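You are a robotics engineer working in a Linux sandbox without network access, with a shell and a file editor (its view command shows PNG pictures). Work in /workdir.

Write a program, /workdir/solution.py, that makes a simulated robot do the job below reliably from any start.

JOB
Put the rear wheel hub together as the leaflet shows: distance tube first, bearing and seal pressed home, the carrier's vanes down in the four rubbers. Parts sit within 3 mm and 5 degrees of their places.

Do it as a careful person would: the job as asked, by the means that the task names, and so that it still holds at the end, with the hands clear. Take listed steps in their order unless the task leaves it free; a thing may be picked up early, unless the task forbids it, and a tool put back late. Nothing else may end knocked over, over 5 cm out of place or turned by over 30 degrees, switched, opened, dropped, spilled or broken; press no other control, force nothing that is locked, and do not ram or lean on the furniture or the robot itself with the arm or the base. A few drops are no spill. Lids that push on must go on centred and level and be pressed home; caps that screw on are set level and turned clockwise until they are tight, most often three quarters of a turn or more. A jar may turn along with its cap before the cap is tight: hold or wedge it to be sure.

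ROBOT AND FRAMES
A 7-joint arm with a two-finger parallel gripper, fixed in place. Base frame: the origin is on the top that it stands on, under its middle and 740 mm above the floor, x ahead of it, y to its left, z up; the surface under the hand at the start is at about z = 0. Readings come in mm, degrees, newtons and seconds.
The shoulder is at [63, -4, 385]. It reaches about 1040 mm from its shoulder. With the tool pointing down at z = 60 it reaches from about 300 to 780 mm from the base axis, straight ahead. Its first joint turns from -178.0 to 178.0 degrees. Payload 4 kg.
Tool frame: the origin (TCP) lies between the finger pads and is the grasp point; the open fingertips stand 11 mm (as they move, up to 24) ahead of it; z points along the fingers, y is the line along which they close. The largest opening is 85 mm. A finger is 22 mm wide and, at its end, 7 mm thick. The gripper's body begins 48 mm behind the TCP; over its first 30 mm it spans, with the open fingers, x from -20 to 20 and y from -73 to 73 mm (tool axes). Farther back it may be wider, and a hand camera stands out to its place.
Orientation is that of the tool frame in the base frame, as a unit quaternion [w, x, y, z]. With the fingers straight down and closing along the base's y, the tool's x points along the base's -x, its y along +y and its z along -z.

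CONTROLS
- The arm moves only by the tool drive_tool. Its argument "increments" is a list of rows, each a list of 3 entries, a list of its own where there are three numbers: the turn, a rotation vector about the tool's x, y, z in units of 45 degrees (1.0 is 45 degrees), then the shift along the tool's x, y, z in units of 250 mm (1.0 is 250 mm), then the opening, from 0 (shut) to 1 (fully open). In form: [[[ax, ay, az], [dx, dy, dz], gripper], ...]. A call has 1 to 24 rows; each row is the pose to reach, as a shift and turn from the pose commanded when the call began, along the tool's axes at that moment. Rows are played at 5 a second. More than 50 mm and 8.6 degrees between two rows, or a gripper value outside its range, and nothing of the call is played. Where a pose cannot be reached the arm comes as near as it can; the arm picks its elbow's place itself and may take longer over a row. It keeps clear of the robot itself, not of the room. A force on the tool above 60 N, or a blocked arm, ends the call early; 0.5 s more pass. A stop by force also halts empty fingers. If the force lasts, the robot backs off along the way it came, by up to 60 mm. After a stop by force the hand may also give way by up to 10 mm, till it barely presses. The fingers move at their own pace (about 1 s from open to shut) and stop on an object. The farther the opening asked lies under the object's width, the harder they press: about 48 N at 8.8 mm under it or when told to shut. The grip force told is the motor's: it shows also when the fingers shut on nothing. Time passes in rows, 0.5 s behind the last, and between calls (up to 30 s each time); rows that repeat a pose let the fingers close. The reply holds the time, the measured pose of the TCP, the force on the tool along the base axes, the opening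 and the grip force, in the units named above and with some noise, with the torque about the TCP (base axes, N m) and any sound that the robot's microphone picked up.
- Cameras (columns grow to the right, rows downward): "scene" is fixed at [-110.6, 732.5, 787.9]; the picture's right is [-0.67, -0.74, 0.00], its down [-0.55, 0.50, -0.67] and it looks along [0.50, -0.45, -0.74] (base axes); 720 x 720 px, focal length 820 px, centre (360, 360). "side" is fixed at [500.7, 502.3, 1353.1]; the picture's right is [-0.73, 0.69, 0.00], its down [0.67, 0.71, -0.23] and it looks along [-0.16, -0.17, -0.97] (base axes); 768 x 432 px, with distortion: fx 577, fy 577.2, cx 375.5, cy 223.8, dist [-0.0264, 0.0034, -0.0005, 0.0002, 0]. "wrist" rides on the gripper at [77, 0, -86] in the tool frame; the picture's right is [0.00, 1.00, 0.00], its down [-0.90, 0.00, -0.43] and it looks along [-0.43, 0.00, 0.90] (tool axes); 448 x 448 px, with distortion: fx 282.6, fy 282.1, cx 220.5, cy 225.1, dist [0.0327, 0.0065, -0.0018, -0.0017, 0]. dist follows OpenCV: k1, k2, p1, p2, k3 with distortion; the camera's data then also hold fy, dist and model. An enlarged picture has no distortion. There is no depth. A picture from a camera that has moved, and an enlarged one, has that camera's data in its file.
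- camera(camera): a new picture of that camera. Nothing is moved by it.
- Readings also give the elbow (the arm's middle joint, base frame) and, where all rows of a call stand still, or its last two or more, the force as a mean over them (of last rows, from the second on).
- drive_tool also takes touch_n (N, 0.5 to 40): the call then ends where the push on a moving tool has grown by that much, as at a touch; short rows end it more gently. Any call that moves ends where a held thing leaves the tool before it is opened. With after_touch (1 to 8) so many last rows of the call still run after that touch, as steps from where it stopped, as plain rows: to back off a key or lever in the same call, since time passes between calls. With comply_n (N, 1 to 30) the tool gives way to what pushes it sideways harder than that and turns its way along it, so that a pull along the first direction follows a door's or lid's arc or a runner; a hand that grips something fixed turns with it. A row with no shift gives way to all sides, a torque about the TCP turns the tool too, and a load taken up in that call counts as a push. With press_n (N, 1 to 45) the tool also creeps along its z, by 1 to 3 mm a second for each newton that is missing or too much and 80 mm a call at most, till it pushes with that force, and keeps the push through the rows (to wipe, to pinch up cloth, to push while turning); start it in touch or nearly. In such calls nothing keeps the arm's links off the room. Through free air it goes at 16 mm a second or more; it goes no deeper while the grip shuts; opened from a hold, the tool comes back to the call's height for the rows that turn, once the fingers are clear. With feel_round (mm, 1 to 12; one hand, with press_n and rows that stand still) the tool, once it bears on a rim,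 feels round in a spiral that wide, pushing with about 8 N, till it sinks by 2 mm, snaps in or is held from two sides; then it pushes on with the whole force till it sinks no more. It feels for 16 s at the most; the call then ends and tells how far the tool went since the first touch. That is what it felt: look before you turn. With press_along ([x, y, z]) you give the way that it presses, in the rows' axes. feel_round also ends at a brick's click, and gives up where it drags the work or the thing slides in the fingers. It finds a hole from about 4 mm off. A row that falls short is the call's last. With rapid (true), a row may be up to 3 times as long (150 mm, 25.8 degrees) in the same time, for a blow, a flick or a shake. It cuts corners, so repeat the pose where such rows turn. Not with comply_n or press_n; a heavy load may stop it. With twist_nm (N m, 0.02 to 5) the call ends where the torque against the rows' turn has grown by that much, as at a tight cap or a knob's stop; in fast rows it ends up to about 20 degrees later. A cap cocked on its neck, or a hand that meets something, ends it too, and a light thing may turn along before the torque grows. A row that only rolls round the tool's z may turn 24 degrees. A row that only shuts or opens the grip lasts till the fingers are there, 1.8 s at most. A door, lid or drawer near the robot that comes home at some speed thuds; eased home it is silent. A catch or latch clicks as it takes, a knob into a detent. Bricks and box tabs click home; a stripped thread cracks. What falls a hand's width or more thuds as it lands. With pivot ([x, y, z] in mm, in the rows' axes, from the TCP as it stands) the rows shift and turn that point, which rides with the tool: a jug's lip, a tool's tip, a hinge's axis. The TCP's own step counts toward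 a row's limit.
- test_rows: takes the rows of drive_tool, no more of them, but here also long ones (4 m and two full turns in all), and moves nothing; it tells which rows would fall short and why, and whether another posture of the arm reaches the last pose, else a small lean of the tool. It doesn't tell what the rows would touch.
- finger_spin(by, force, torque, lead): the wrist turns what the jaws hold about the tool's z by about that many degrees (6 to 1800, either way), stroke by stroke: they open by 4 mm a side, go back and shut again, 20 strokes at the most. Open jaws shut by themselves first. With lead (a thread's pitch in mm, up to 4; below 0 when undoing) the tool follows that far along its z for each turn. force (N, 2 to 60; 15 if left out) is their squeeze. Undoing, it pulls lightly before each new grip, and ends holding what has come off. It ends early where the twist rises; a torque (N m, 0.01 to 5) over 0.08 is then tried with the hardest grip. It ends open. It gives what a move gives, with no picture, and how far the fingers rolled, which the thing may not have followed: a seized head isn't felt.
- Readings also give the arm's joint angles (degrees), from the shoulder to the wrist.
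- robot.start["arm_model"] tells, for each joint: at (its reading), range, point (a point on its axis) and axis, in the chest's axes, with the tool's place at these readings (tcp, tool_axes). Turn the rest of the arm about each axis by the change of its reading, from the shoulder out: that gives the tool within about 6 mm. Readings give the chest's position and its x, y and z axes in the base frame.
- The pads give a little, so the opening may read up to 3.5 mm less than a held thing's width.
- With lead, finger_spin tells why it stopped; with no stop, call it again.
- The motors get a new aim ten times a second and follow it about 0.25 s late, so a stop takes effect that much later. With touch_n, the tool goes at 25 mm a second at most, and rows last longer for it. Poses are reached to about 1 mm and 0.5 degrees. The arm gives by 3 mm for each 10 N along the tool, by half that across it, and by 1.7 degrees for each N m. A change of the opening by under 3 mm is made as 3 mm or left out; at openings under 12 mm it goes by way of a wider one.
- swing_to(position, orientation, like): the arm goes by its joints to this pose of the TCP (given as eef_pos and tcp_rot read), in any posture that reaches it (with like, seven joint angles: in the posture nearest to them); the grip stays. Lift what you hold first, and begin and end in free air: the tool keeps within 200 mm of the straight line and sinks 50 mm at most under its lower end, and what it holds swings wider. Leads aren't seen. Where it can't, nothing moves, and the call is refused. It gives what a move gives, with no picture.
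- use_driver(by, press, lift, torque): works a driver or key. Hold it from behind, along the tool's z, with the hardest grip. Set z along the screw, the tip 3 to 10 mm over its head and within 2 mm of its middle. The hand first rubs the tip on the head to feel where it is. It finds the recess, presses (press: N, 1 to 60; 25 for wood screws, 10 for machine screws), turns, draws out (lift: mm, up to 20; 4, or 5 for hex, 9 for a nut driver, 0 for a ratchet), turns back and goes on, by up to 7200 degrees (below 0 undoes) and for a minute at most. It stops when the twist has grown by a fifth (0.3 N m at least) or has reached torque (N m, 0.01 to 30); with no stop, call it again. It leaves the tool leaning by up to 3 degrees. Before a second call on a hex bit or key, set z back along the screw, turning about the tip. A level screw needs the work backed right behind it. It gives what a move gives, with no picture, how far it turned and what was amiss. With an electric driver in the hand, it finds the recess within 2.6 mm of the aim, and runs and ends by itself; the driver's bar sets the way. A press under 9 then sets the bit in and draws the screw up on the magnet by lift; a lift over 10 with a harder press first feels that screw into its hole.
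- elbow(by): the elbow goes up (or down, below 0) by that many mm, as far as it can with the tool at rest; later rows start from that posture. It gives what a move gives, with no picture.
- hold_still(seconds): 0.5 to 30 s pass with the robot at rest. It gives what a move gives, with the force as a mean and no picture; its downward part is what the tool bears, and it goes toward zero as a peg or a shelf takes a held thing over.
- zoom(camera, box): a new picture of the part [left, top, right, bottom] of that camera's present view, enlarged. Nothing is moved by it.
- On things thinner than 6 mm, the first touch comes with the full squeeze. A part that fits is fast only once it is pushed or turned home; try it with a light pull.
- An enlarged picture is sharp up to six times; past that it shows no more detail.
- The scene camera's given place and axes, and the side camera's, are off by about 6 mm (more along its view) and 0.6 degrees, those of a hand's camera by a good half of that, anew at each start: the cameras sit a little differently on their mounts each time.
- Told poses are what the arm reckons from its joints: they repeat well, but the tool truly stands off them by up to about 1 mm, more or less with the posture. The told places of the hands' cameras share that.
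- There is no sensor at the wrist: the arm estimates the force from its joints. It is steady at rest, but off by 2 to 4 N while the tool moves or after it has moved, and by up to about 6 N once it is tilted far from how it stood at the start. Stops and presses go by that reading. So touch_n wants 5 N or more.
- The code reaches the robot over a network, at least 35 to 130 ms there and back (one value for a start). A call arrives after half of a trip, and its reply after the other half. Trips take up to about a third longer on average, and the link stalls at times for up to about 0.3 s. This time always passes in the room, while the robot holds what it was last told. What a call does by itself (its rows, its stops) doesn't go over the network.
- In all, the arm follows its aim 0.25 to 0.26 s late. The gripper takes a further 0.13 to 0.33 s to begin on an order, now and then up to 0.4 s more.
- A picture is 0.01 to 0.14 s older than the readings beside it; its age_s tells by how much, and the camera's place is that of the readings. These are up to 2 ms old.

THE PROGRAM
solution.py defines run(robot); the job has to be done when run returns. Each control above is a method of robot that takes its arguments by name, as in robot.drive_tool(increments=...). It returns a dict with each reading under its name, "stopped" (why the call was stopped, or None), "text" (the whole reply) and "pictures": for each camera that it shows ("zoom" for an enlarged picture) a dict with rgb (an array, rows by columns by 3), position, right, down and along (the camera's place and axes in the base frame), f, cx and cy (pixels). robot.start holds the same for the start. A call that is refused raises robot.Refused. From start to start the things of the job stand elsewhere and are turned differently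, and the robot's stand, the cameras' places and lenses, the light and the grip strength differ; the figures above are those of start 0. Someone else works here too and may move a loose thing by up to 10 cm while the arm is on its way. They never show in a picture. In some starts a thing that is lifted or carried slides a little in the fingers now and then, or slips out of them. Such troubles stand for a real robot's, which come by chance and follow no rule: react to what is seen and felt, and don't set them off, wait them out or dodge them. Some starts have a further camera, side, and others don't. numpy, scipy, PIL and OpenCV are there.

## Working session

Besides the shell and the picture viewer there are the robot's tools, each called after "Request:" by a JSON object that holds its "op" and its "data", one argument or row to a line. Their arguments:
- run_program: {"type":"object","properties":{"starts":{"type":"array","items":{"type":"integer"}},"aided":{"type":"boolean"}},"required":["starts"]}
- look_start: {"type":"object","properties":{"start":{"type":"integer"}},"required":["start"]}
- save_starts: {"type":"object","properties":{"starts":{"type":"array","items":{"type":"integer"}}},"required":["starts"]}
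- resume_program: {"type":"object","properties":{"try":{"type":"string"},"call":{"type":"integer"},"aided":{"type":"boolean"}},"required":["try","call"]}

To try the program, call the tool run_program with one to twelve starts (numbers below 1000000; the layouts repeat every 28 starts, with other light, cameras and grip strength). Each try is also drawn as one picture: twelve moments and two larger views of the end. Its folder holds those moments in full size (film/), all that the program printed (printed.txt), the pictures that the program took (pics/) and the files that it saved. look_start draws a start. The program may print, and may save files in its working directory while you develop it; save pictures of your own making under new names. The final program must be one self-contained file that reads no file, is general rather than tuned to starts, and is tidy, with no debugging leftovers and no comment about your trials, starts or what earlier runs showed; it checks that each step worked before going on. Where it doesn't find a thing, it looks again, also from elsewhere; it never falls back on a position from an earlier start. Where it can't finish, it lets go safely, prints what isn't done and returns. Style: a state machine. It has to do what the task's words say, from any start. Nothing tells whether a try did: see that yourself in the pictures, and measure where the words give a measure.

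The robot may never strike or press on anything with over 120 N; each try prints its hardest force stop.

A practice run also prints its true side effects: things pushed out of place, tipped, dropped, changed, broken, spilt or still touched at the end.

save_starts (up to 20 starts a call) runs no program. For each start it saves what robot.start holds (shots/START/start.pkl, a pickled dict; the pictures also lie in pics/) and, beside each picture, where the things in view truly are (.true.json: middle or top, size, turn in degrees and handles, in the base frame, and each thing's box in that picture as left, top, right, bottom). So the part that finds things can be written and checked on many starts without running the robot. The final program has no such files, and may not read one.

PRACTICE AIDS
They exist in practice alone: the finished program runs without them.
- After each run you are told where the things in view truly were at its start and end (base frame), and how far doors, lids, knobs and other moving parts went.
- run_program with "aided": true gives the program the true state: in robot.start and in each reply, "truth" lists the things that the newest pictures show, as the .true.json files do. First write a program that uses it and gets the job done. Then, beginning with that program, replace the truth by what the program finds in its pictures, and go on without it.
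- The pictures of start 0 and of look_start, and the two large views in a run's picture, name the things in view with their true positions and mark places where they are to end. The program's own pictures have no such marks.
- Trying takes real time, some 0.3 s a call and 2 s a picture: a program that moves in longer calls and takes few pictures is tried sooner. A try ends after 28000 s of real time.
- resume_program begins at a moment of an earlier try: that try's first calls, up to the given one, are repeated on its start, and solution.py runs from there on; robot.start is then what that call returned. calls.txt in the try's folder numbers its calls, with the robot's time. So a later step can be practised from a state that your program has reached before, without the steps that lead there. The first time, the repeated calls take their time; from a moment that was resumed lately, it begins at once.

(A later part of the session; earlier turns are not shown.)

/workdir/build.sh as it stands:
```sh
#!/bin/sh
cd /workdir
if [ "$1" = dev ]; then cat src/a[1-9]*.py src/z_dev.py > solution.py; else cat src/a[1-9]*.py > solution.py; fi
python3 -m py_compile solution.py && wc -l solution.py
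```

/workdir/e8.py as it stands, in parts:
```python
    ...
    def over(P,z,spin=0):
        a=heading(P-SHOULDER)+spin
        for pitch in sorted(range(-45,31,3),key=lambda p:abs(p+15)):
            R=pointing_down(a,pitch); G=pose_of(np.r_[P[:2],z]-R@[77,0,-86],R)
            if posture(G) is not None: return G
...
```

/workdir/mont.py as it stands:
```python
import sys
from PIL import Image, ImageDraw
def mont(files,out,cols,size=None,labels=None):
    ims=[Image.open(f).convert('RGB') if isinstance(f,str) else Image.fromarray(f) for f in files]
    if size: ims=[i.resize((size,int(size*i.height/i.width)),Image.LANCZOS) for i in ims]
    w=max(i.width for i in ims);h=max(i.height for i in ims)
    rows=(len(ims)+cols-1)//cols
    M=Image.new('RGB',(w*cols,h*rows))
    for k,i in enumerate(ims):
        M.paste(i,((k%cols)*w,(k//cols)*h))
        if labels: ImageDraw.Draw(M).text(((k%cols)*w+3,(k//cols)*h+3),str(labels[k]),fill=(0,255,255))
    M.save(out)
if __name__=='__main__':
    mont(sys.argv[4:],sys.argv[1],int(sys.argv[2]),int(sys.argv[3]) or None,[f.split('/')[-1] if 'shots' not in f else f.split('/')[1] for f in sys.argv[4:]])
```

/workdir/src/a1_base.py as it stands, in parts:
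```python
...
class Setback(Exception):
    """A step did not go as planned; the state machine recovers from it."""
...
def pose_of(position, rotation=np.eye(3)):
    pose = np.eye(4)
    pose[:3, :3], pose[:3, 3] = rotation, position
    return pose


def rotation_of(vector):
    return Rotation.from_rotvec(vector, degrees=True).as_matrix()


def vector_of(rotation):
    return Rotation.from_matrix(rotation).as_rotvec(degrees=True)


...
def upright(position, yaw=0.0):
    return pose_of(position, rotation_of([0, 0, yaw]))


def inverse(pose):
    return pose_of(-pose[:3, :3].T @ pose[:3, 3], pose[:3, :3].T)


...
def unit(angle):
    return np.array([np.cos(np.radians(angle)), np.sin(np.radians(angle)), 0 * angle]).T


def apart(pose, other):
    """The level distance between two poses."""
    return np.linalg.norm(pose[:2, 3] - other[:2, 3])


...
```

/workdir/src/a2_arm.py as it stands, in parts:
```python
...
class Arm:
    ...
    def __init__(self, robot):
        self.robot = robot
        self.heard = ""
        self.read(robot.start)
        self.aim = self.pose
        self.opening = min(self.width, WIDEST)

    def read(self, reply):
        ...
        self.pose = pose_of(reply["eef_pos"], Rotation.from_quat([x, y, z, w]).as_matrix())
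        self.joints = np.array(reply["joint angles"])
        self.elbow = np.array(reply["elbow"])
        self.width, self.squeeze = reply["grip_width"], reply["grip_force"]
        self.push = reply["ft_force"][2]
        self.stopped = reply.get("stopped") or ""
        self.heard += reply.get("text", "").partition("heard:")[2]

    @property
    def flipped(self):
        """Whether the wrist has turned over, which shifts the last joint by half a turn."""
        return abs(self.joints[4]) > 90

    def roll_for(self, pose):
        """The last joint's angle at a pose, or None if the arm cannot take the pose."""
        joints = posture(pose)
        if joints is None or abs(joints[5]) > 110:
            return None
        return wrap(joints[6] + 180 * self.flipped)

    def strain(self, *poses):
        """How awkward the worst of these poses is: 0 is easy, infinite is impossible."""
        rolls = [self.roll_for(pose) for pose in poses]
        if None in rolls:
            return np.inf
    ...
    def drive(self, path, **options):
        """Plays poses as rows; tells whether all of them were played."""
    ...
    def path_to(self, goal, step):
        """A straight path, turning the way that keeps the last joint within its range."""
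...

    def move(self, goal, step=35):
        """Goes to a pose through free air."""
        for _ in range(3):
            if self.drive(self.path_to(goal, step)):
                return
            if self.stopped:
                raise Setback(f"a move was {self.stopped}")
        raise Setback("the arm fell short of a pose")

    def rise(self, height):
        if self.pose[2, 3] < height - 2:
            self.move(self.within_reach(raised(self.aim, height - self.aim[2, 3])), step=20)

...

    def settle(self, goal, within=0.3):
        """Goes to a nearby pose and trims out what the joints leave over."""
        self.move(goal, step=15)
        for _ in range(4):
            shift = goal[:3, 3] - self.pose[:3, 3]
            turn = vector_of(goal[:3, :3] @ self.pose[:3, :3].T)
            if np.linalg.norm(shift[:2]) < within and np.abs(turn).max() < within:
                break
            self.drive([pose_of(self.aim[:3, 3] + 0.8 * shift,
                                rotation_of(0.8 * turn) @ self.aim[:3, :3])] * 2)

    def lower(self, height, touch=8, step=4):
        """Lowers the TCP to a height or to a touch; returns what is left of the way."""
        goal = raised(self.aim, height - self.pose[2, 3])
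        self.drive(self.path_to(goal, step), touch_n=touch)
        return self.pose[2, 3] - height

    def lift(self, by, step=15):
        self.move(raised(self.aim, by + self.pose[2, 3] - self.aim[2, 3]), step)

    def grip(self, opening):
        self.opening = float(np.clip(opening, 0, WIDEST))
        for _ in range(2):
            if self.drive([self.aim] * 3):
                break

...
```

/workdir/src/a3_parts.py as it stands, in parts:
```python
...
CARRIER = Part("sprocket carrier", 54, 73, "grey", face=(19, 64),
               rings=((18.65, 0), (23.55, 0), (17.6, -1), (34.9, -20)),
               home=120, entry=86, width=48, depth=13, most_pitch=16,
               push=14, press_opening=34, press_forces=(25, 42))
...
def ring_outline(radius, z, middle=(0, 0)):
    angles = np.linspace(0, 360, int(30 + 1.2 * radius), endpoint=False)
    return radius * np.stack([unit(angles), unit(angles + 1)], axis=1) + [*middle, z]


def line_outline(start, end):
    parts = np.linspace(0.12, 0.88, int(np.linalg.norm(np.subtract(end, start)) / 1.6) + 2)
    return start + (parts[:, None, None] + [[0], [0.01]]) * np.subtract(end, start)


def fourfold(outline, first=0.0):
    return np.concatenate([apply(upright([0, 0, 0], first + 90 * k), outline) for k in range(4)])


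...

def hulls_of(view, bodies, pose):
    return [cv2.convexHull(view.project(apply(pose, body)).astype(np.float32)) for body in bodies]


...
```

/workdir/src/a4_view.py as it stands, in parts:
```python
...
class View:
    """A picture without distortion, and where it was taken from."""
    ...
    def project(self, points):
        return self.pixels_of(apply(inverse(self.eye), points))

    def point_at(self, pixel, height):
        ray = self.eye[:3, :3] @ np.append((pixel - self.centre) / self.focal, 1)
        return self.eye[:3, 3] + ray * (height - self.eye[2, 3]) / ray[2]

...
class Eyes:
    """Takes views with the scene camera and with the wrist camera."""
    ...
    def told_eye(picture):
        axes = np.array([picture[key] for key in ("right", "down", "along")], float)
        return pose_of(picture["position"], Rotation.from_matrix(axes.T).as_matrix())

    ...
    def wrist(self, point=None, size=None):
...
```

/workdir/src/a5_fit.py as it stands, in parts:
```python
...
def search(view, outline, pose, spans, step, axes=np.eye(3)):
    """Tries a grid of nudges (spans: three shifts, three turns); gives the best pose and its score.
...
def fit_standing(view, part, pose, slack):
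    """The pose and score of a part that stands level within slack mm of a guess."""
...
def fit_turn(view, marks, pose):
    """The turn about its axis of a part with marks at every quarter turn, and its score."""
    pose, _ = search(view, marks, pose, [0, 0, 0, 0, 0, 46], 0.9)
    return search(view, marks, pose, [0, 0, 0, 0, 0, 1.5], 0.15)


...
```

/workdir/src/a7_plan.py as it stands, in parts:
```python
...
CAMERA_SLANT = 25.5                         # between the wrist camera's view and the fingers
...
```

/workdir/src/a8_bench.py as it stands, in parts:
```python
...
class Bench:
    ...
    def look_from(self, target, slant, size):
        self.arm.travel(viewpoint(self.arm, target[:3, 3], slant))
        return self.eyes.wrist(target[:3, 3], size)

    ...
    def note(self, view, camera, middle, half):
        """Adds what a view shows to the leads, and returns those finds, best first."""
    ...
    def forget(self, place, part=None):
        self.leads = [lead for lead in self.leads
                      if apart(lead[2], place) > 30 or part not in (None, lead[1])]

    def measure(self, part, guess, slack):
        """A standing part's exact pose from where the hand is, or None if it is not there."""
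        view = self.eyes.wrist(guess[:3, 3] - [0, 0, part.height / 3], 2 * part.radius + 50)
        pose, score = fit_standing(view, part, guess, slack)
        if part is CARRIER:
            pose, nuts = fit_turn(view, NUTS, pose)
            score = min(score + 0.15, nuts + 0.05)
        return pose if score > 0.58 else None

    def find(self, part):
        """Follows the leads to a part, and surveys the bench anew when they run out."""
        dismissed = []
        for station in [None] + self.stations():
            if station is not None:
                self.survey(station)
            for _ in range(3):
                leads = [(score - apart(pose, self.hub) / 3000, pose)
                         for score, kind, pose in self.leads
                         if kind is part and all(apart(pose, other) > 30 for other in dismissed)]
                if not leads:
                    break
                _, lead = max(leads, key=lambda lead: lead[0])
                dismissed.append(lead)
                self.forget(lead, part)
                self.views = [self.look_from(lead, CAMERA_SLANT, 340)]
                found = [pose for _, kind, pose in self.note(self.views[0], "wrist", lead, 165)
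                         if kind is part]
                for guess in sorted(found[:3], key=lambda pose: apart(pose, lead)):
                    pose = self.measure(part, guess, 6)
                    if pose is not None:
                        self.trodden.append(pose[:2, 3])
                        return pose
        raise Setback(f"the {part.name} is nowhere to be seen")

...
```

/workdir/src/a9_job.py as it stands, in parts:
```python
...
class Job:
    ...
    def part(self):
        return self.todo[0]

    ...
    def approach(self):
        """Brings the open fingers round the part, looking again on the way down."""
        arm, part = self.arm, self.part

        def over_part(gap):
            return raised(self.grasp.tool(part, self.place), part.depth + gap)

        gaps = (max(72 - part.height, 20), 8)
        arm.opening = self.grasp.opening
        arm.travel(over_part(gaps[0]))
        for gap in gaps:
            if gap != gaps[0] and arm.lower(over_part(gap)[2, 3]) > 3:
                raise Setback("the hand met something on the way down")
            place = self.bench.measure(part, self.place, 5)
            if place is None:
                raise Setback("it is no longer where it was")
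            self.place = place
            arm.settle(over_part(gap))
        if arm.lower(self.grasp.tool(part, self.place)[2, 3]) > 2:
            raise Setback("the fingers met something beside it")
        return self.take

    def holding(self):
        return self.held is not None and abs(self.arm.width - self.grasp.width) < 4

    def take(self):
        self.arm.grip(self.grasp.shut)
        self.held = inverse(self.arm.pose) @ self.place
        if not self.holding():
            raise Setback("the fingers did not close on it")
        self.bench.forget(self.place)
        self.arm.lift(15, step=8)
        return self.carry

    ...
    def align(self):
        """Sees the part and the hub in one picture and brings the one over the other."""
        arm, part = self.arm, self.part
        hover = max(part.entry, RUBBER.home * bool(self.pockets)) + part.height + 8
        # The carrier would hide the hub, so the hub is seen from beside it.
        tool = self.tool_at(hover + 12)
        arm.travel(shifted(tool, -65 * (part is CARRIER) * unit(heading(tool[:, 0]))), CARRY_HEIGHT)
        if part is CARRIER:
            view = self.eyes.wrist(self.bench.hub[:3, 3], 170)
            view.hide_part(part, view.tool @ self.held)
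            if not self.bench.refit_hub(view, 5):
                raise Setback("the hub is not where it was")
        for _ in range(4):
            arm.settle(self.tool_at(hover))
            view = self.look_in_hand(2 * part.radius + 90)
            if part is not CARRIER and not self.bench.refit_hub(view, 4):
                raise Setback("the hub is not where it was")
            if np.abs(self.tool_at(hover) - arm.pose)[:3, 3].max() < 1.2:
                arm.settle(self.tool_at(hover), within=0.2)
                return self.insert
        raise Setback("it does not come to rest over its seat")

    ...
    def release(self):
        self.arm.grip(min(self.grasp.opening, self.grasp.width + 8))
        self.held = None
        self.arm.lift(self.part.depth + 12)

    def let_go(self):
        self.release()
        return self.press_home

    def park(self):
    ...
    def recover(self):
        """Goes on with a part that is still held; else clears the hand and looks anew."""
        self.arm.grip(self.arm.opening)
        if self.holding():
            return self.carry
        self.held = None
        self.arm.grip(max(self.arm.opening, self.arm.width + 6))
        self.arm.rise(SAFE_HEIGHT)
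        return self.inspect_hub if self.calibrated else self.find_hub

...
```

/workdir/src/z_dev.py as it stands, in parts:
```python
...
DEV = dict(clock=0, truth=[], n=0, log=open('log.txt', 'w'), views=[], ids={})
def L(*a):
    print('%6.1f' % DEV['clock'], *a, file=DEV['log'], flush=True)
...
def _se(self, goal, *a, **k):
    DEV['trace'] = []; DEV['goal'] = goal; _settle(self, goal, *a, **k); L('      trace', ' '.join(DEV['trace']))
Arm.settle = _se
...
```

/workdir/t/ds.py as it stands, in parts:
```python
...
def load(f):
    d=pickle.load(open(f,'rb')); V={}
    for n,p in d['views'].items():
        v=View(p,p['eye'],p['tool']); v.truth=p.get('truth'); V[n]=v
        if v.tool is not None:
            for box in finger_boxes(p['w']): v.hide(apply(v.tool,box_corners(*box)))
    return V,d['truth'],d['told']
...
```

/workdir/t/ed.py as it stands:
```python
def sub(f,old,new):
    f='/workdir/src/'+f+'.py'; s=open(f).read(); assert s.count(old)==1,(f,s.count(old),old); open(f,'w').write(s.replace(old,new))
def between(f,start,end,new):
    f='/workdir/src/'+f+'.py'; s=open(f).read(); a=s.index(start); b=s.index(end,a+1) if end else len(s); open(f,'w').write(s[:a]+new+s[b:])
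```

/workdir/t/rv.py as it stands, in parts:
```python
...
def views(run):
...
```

View /workdir/t/a.png

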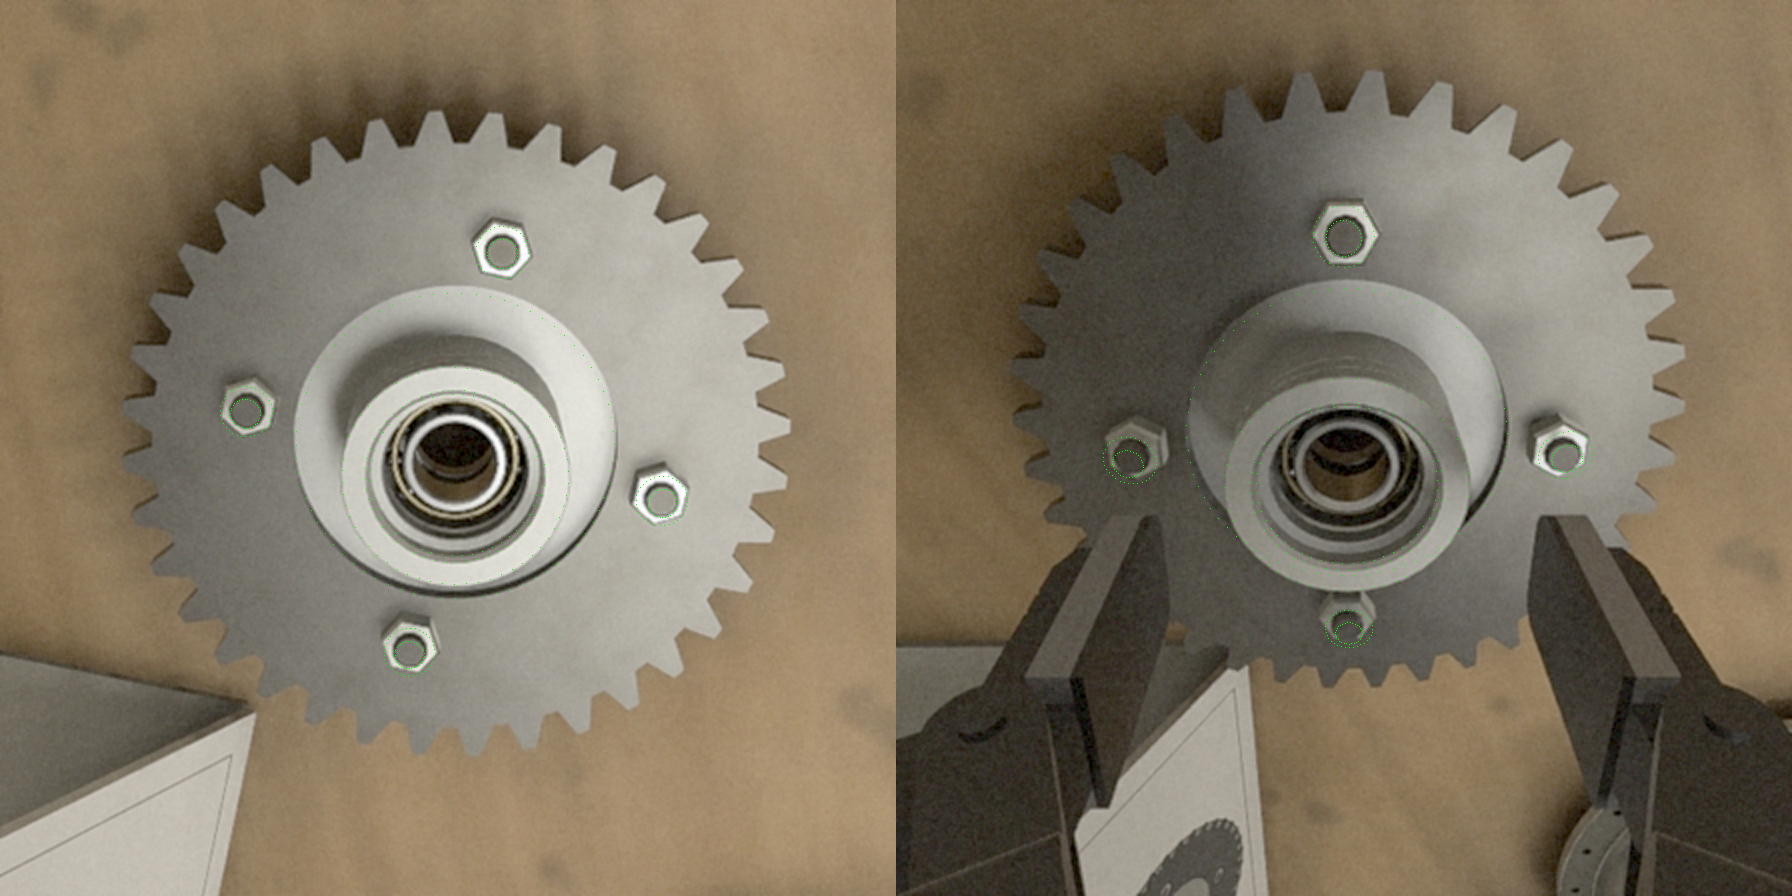

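```bash
cd /workdir && cat > t/x.py <<'E'
exec(open('/workdir/t/rv.py').read())
V=views('017'); vs=[V[n] for n in (76,77,80,81)]
poses=[upright(v.e['pose'][:3,3],21) for v in vs]
def hexa(a,z,R):
    c=[R,0,z]+a/np.cos(np.radians(30))*unit(np.arange(30.,391,60))
    return np.concatenate([line_outline(p,q) for p,q in zip(c,c[1:])])
def sc(o): return np.mean([search(v,fourfold(o),p,[0,0,0,0,0,.6],.2)[1] for v,p in zip(vs,poses)])
r=sorted([(round(sc(hexa(a,z,R)),2),a,z,R) for a in (5,5.25,5.5,5.75) for z in (-14,-14.5,-15,-15.5,-16) for R in (45.75,46,46.25)])[::-1]; print(r[:5])
r=sorted([(round(sc(ring_outline(a,z,(R,0))),2),a,z,R) for a in (2.8,3,3.25,3.5,3.75) for z in (-12.5,-13,-13.5,-14,-14.5,-15) for R in (46,)])[::-1]; print(r[:5])
E
python3 t/x.py
```

```text
[(np.float64(0.77), 5.25, -16, 46), (np.float64(0.75), 5.25, -16, 45.75), (np.float64(0.74), 5.5, -16, 46), (np.float64(0.73), 5.5, -16, 45.75), (np.float64(0.7), 5.25, -15.5, 46)]
[(np.float64(0.82), 3.75, -15, 46), (np.float64(0.76), 3.75, -14.5, 46), (np.float64(0.7), 3.5, -15, 46), (np.float64(0.69), 3.5, -14.5, 46), (np.float64(0.68), 3.75, -14, 46)]
```

```bash
cd /workdir && sed -i 's/for z in (-14,-14.5,-15,-15.5,-16)/for z in (-15.5,-16,-16.5,-17,-17.5)/; s/(5,5.25,5.5,5.75)/(5.2,5.35,5.5,5.65)/; s/(2.8,3,3.25,3.5,3.75)/(3.6,3.75,3.9,4.05)/; s/(-12.5,-13,-13.5,-14,-14.5,-15)/(-14.5,-15,-15.5,-16,-16.5)/' t/x.py && python3 t/x.py
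```

```text
[(np.float64(0.8), 5.35, -16.5, 46), (np.float64(0.78), 5.5, -16.5, 46), (np.float64(0.78), 5.5, -17, 46), (np.float64(0.78), 5.35, -17, 46.25), (np.float64(0.78), 5.35, -17, 46)]
[(np.float64(0.88), 3.9, -15.5, 46), (np.float64(0.87), 4.05, -15.5, 46), (np.float64(0.87), 4.05, -16, 46), (np.float64(0.87), 3.9, -16, 46), (np.float64(0.85), 3.75, -15.5, 46)]
```

```bash
cd /workdir && python3 - <<'E'
exec(open('/workdir/t/ed.py').read())
between('a3_parts','NUTS = ','def hulls_of','''HEXAGON = [46, 0, -16.6] + 6.25 * unit(np.arange(30.0, 391, 60))
NUTS = fourfold(np.concatenate([ring_outline(3.95, -15.6, (46, 0)),
                                *map(line_outline, HEXAGON, HEXAGON[1:])]))


''')
sub('a2_arm','''        self.heard = ""
''','''        self.heard = ""
        self.load = None        # the width of what the fingers should be holding
''')
sub('a2_arm','''    def roll_for(''','''    @property
    def holding(self):
        return self.load is not None and abs(self.width - self.load) < 4 and self.squeeze > 1.5

    def check_hold(self):
        if self.load is not None and not self.holding:
            raise Setback("it is not in the fingers")

    def roll_for(''')
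between('a2_arm','    def move(self','    def rise','''    def move(self, goal, step=35):
        """Goes to a pose through free air."""
        for _ in range(4):
            arrived = self.drive(self.path_to(goal, step))
            self.check_hold()
            if arrived:
                return
            if self.stopped and "left the tool" not in self.stopped:
                raise Setback(f"a move was {self.stopped}")
        raise Setback("the arm fell short of a pose")

''')
between('a2_arm','    def settle(self','    def lower','''    def settle(self, goal):
        """Goes to a nearby pose and trims out what the joints leave over."""
        self.move(goal, step=15)
        for _ in range(3):
            shift = goal[:3, 3] - self.pose[:3, 3]
            turn = vector_of(goal[:3, :3] @ self.pose[:3, :3].T)
            if np.linalg.norm(shift[:2]) < 0.45 and np.abs(turn).max() < 0.4:
                break
            self.drive([pose_of(self.aim[:3, 3] + 0.6 * shift,
                                rotation_of(0.6 * turn) @ self.aim[:3, :3])] * 2)

''')
sub('a2_arm','''touch_n=touch)
''','''touch_n=touch)
        self.check_hold()
''')
between('a8_bench','    def measure(','    def find(self','''    def measure(self, part, guess, slack):
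        """A standing part's exact pose as seen from where the hand is, and its score."""
        view = self.eyes.wrist(guess[:3, 3] - [0, 0, part.height / 3], 2 * part.radius + 50)
        pose, score = fit_standing(view, part, guess, slack)
        if part is CARRIER:
            pose, nuts = fit_turn(view, NUTS, pose)
            score = min(score + 0.15, nuts + 0.1)
        return pose, score

''')
between('a8_bench','            for _ in range(3):\n                leads','        raise Setback(f"the {part.name} is nowhere','''            for _ in range(4):
                leads = [(score - apart(pose, self.hub) / 3000, pose)
                         for score, kind, pose in self.leads
                         if kind is part and all(apart(pose, other) > 30 for other in dismissed)]
                if not leads:
                    break
                _, lead = max(leads, key=lambda lead: lead[0])
                dismissed.append(lead)
                self.forget(lead, part)
                self.views = [self.look_from(lead, CAMERA_SLANT, 340)]
                found = [pose for _, kind, pose in self.note(self.views[0], "wrist", lead, 165)
                         if kind is part and apart(pose, lead) < 35]
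                for guess in found[:2]:
                    pose, score = self.measure(part, guess, 6)
                    if score > 0.55:
                        self.trodden.append(pose[:2, 3])
                        return pose
''')
sub('a9_job','''            place = self.bench.measure(part, self.place, 5)
            if place is None:
''','''            place, score = self.bench.measure(part, self.place, 5)
            if score < 0.42:
''')
between('a9_job','    def holding(self)','        self.bench.forget(self.place)','''    def take(self):
        self.arm.grip(self.grasp.shut)
        self.held = inverse(self.arm.pose) @ self.place
        self.arm.load = self.grasp.width
        self.arm.check_hold()
''')
sub('a9_job','''        if not self.holding():
            raise Setback("it has slipped out")
''','')
sub('a9_job',', within=0.2','')
sub('a9_job','''        self.arm.grip(min(self.grasp.opening, self.grasp.width + 8))
        self.held = None
''','''        self.arm.load = None
        self.arm.grip(min(self.grasp.opening, self.grasp.width + 8))
''')
sub('a9_job','''        if self.holding():
            return self.carry
        self.held = None
''','''        if self.arm.holding:
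            return self.carry
        self.arm.load = None
''')
sub('a9_job','''        if self.holding():
            tool''','''        if self.arm.holding:
            tool''')
sub('a9_job','''            self.release()
        return self.withdraw''','''            self.release()
        self.arm.load = None
        return self.withdraw''')
sub('z_dev',"L('      trace', ' '.join(DEV['trace']))","None")
E
./build.sh dev
```

```text
1543 solution.py
```

Request:
{"op": "run_program", "data": {
  "starts": [8,0],
  "aided": true
}}

```text
start 8: the program ran to its end; ended at 515 s after 478 calls; force stops 0; side effects: none; picture: runs/018_start8/film.png
truly, at the start (base frame, mm): rear wheel hub middle [509.0, 175.0, 39.0], turned 45.0 degrees; long distance tube middle [486.0, 21.0, 28.0], turned -31.0 degrees; sprocket carrier middle [626.0, 379.0, 27.0], turned -69.0 degrees; gold axle collar middle [585.0, -4.0, 13.0], turned 84.0 degrees; black damper rubber middle [363.0, 135.0, 14.0], turned -124.0 degrees; black damper rubber middle [325.0, -112.0, 14.0], turned -7.0 degrees; black damper rubber middle [401.0, -3.0, 14.0], turned -142.0 degrees; black damper rubber middle [313.0, 60.0, 14.0], turned -33.0 degrees; wheel bearing middle [608.0, 56.0, 6.0], turned 32.0 degrees; brown dust seal middle [677.0, 146.0, 5.0], turned 172.0 degrees; leaflet middle [306.0, 390.0, 133.0], turned 21.0 degrees
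truly, at the end (base frame, mm): rear wheel hub middle [509.0, 175.0, 39.0], turned 45.0 degrees; long distance tube middle [509.0, 175.0, 42.0], turned -23.0 degrees; sprocket carrier middle [510.0, 174.0, 93.0], turned -45.0 degrees; gold axle collar middle [585.0, -4.0, 13.0], turned 84.0 degrees; black damper rubber middle [481.0, 146.0, 72.0], turned -135.0 degrees; black damper rubber middle [481.0, 204.0, 72.0], turned 134.0 degrees; black damper rubber middle [538.0, 146.0, 72.0], turned -45.0 degrees; black damper rubber middle [538.0, 203.0, 72.0], turned 45.0 degrees; wheel bearing middle [509.0, 175.0, 76.0], turned 47.0 degrees; brown dust seal middle [677.0, 146.0, 5.0], turned 172.0 degrees; leaflet middle [306.0, 390.0, 133.0], turned 21.0 degrees
The distance tube is in its place.
The bearing is in its place.
The rubber is in its place.
The rubber is in its place.
The rubber is in its place.
The rubber is in its place.
  at 424 s call 334 in inspect_hub
Setback with the sprocket carrier: the hub cannot be made out.
  at 435 s call 352 in inspect_hub
Setback with the sprocket carrier: the hub cannot be made out.
  at 447 s call 370 in inspect_hub
Setback with the sprocket carrier: the hub cannot be made out.
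  at 458 s call 388 in inspect_hub
Setback with the sprocket carrier: the hub cannot be made out.
  at 470 s call 406 in inspect_hub
Setback with the sprocket carrier: the hub cannot be made out.
  at 481 s call 424 in inspect_hub
Setback with the sprocket carrier: the hub cannot be made out.
  at 492 s call 442 in inspect_hub
Setback with the sprocket carrier: the hub cannot be made out.
  at 504 s call 460 in inspect_hub
Setback with the sprocket carrier: the hub cannot be made out.
  at 515 s call 478 in inspect_hub
Setback with the sprocket carrier: the hub cannot be made out.
Not done: sprocket carrier, dust seal, collar.
clock 515 calls 478 pics 165 real 421

start 0: the program ran to its end; ended at 576 s after 513 calls; force stops 0; side effects: none; picture: runs/018_start0/film.png
truly, at the start (base frame, mm): rear wheel hub middle [299.0, 231.0, 39.0], turned -96.0 degrees; long distance tube middle [144.0, 176.0, 28.0], turned 48.0 degrees; sprocket carrier middle [112.0, 306.0, 27.0], turned 6.0 degrees; gold axle collar middle [577.0, 142.0, 13.0], turned -50.0 degrees; black damper rubber middle [367.0, 379.0, 14.0], turned -15.0 degrees; black damper rubber middle [294.0, 82.0, 14.0], turned 77.0 degrees; black damper rubber middle [492.0, 261.0, 14.0], turned -90.0 degrees; black damper rubber middle [549.0, 347.0, 14.0], turned 28.0 degrees; wheel bearing middle [432.0, 354.0, 6.0], turned 5.0 degrees; brown dust seal middle [259.0, 386.0, 5.0], turned -133.0 degrees
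truly, at the end (base frame, mm): rear wheel hub middle [299.0, 231.0, 39.0], turned -96.0 degrees; long distance tube middle [298.0, 232.0, 42.0], turned 91.0 degrees; sprocket carrier middle [299.0, 231.0, 93.0], turned -7.0 degrees; gold axle collar middle [577.0, 142.0, 13.0], turned -50.0 degrees; black damper rubber middle [294.0, 191.0, 72.0], turned -96.0 degrees; black damper rubber middle [259.0, 236.0, 72.0], turned 173.0 degrees; black damper rubber middle [339.0, 227.0, 72.0], turned -6.0 degrees; black damper rubber middle [303.0, 272.0, 72.0], turned 83.0 degrees; wheel bearing middle [299.0, 231.0, 76.0], turned 30.0 degrees; brown dust seal middle [259.0, 386.0, 5.0], turned -133.0 degrees; leaflet middle [360.0, -87.0, 133.0], turned -180.0 degrees
  at 46 s call 36 in plan_grasp
Setback with the distance tube: the arm fell short of a pose.
  at 56 s call 44 in plan_grasp
Setback with the distance tube: a move was stopped in row 13: the arm was blocked (upper arm on something outside); the commanded pose is now the measured one.
The distance tube is in its place.
The bearing is in its place.
The rubber is in its place.
The rubber is in its place.
The rubber is in its place.
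The rubber is in its place.
  at 484 s call 368 in inspect_hub
Setback with the sprocket carrier: the hub cannot be made out.
  at 496 s call 386 in inspect_hub
Setback with the sprocket carrier: the hub cannot be made out.
  at 507 s call 404 in inspect_hub
Setback with the sprocket carrier: the hub cannot be made out.
  at 518 s call 422 in inspect_hub
Setback with the sprocket carrier: the hub cannot be made out.
  at 530 s call 440 in inspect_hub
Setback with the sprocket carrier: the hub cannot be made out.
  at 541 s call 458 in inspect_hub
Setback with the sprocket carrier: the hub cannot be made out.
  at 552 s call 476 in inspect_hub
Setback with the sprocket carrier: the hub cannot be made out.
  at 564 s call 494 in inspect_hub
Setback with the sprocket carrier: the hub cannot be made out.
  at 576 s call 513 in inspect_hub
Setback with the sprocket carrier: the hub cannot be made out.
Not done: sprocket carrier, dust seal, collar.
clock 576 calls 513 pics 169 real 457
```

```bash
cd /workdir && R=runs/018_start0; sed -n '/FIND_PART dist/,/INSPECT_HUB dist.*call 7/p' $R/log.txt | grep -v "note\|settle\|turn " | head -44 | cut -c1-200; sed -n 33,48p $R/calls.txt | cut -c1-150; ls $R/film
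```

```text
  30.1 FIND_PART distance tube call 22
  31.7    travel [333.5 263.6 300.1] y44.0 l5.1 q [ 71  15  34 114 -11  50  12]
  40.1    travel [178.7 247.5 299.6] y64.5 l0.3 q [ 85   3  22 125  -1  51   2]
  40.1    fit_standing distance tube [143.1 174.9  55. ] y0.0 l0.0 moved [-0.8 -0.6  0. ] s0.70 err [-0.9 -1.1 -0.5] yaw 48.0 tilt 0 f009
  40.1 PLAN_GRASP distance tube call 32
  45.6 !! SETBACK the arm fell short of a pose
  45.6 RECOVER distance tube call 36
  46.7    grip (85.0,) w 85.2 f 0 
  47.9    grip (91.2,) w 85.2 f 0 
  47.9 INSPECT_HUB distance tube call 38
  50.2    travel [262.6 196.3 299.2] y44.1 l14.8 q [112 -13  59 137  22  37 -25]
  50.2    fit_standing hub [298.4 230.1  78. ] y-6.3 l0.0 moved [-0.1 -0.1  0. ] s0.61 err [-0.6 -0.9 -0. ] yaw -96.0 tilt 0 f010
  50.2    fit_standing distance tube [299.6 231.4  69.5] y-6.3 l0.0 moved [1.2 1.3 0. ] s0.61 err [155.6  55.4  14. ] yaw 48.0 tilt 0 f011
  50.2 FIND_PART distance tube call 40
  52.2    travel [178.4 249.5 299.1] y64.2 l0.2 q [127   6  69 126  -7  52  10]
  52.2    fit_standing distance tube [143.9 175.9  55. ] y0.0 l0.0 moved [-0.2  0.1  0. ] s0.70 err [-0.1 -0.1 -0.5] yaw 48.0 tilt 0 f012
  52.2 PLAN_GRASP distance tube call 43
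  55.9    ~ drive_tool heard  stop stopped in row 13: the arm was blocked (upper arm on something outside); the commanded pose is now the measured one w 85.2 [167.8, 159.9, 296.9]
  55.9 !! SETBACK a move was stopped in row 13: the arm was blocked (upper arm on something outside); the commanded pose is now the measured one
  55.9 RECOVER distance tube call 44
  57.0    grip (85.0,) w 85.2 f 0 
  58.2    grip (91.2,) w 85.2 f 0 
  59.1 INSPECT_HUB distance tube call 47
  62.7    travel [262.8 195.2 299.7] y43.7 l15.0 q [ 87  -8  40 137   9  35 -10]
  62.7    fit_standing hub [298.6 229.9  78. ] y-6.3 l0.0 moved [ 0.2 -0.2  0. ] s0.61 err [-0.4 -1.1 -0. ] yaw -96.0 tilt 0 f013
  62.7    fit_standing distance tube [300.3 230.7  69.5] y-6.3 l0.0 moved [1.7 0.7 0. ] s0.58 err [156.3  54.7  14. ] yaw 48.0 tilt 0 f014
  62.7 FIND_PART distance tube call 49
  64.8    travel [178.8 249.3 300.1] y64.4 l0.3 q [ 95   4  33 125  -3  52   4]
  64.8    fit_standing distance tube [143.5 175.4  55. ] y0.0 l0.0 moved [-0.8 -0.5  0. ] s0.71 err [-0.5 -0.6 -0.5] yaw 48.0 tilt 0 f015
  64.8 PLAN_GRASP distance tube call 52
  68.5    travel [164.5 153.5 300. ] y134.6 l25.3 q [ 97 -13  71 139 -15  54 118]
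  68.5    grasp Grasp(yaw=np.float64(0.0), pitch=22, aside=0, opening=33, shut=0, width=20) gaps 6 14
  68.5 APPROACH distance tube call 54
  77.3    travel [146.  176.4  98.4] y0.1 l22.4 q [ 37  42  -5 140 -39  18  -2]
  77.3    fit_standing distance tube [143.2 175.6  55. ] y0.0 l0.0 moved [-0.4  0.1  0. ] s0.80 err [-0.8 -0.4 -0.5] yaw 48.0 tilt 0 f016
  82.7    lower left -0.6 push 1.3 at [147.4 175.8  85.9] off [0.1 0.2] 
  82.7    fit_standing distance tube [142.9 175.5  55. ] y0.0 l0.0 moved [-0.3 -0.1  0. ] s0.75 err [-1.1 -0.5 -0.5] yaw 48.0 tilt 0 f017
  87.6    lower left 0.2 push 1.5 at [147.3 176.1  69.7] off [0.3 0.6] 
  87.6 TAKE distance tube call 67
  89.5    grip (0,) w 20.4 f 48 
  90.7 CARRY distance tube call 69
  92.9    fit_held distance tube [143.7 174.9 190.3] y-0.0 l0.2 moved [ 0.1  0.7 -0. ] s0.65 err [-0.4 -0.2 -0.2] yaw 48.0 tilt 1 f018
  92.9 ALIGN distance tube call 71
  96.8    travel [301.7 232.6 167.7] y38.3 l22.1 q [ 46  39   5 105  -5  58   1]
33 43.3 s drive_tool
34 44.0 s drive_tool
35 44.8 s drive_tool
36 45.6 s drive_tool
37 46.7 s drive_tool
38 47.9 s drive_tool
39 50.2 s drive_tool
40 50.3 s zoom
41 52.2 s drive_tool
42 52.3 s zoom
43 52.7 s zoom
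44 55.9 s drive_tool
45 57.0 s drive_tool
46 58.2 s drive_tool
47 59.1 s drive_tool
48 62.7 s drive_tool
00_0s.png
01_21s.png
02_56s.png
03_83s.png
04_109s.png
05_136s.png
06_192s.png
07_240s.png
08_298s.png
09_369s.png
10_508s.png
11_576s.png
```

View /workdir/runs/018_start0/film.png

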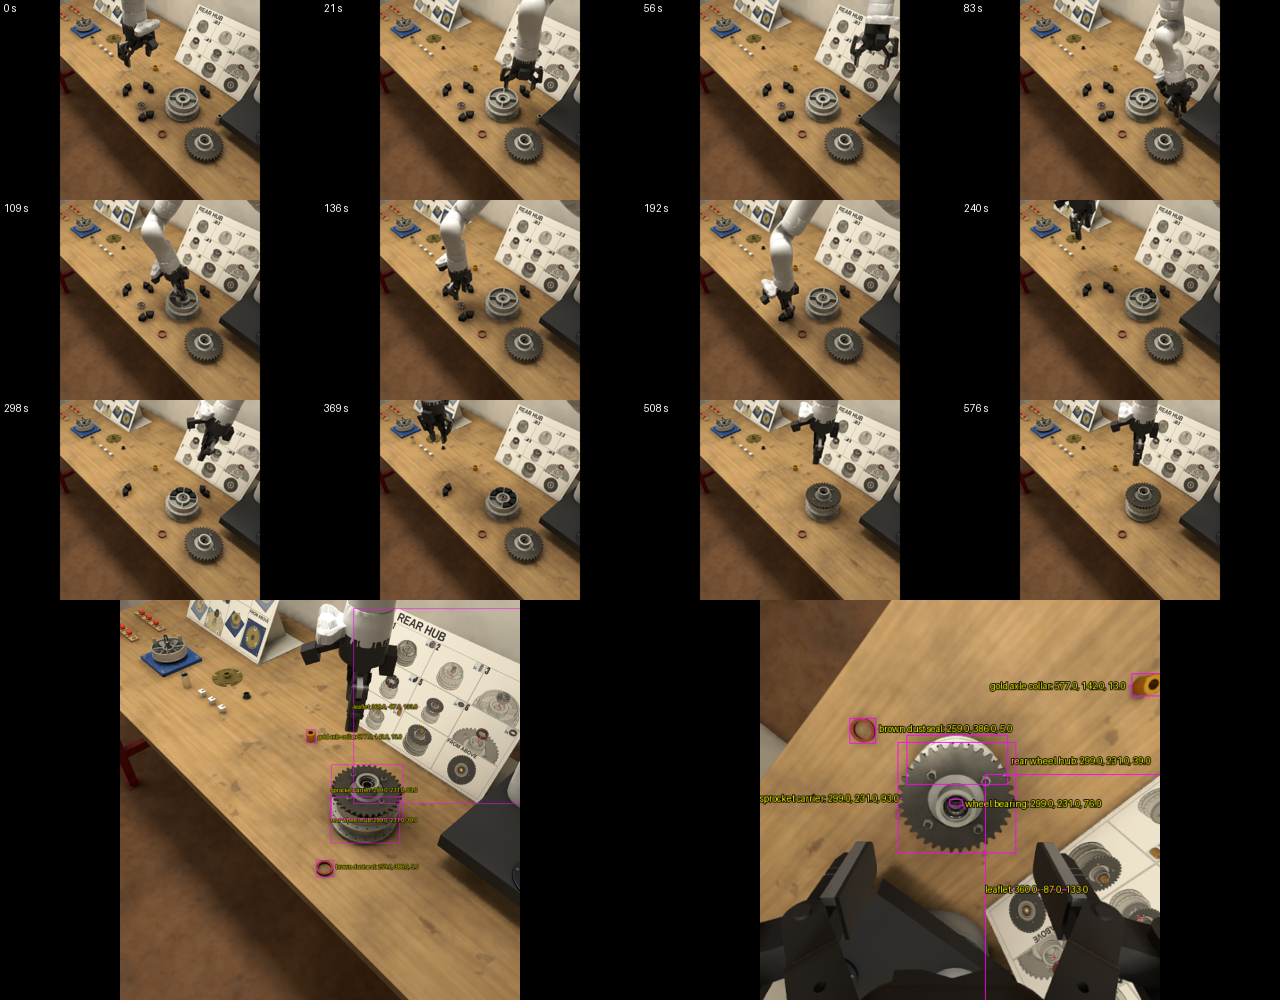

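```bash
cd /workdir && python3 mont.py t/a.png 3 640 runs/018_start0/film/02_56s.png shots/3/pics/000_scene.png shots/12/pics/000_scene.png; cat > t/x.py <<'E'
exec(open('/workdir/t/rv.py').read())
import json
for s,px in ((3,[(690,183),(690,60)]),(12,[(12,345),(12,250)]),(9,[(495,60)]),(11,[(465,110)]),(13,[(585,40)])):
    j=json.load(open(f'/workdir/shots/{s}/pics/000_scene.json')); j['rgb']=np.zeros((720,720,3),np.uint8); v=View(j,Eyes.told_eye(j))
    print(s,v.point_at(np.array(px[0]),112), v.project([[-45,170,112],[-45,170,400]]))
E
python3 t/x.py
```

```text
3 [-173.67  459.18  112.  ] [[458.03 173.41]
 [477.76 -47.22]]
12 [-59.25 183.93 112.  ] [[  8.62 353.26]
 [-41.   132.1 ]]
9 [ 27.27 311.94 112.  ] [[ 412.93   69.81]
 [ 422.77 -108.7 ]]
11 [-61.09 152.14 112.  ] [[474.92 115.29]
 [497.36 -67.69]]
13 [-58.13 326.13 112.  ] [[ 509.45   64.46]
 [ 544.28 -125.2 ]]
```

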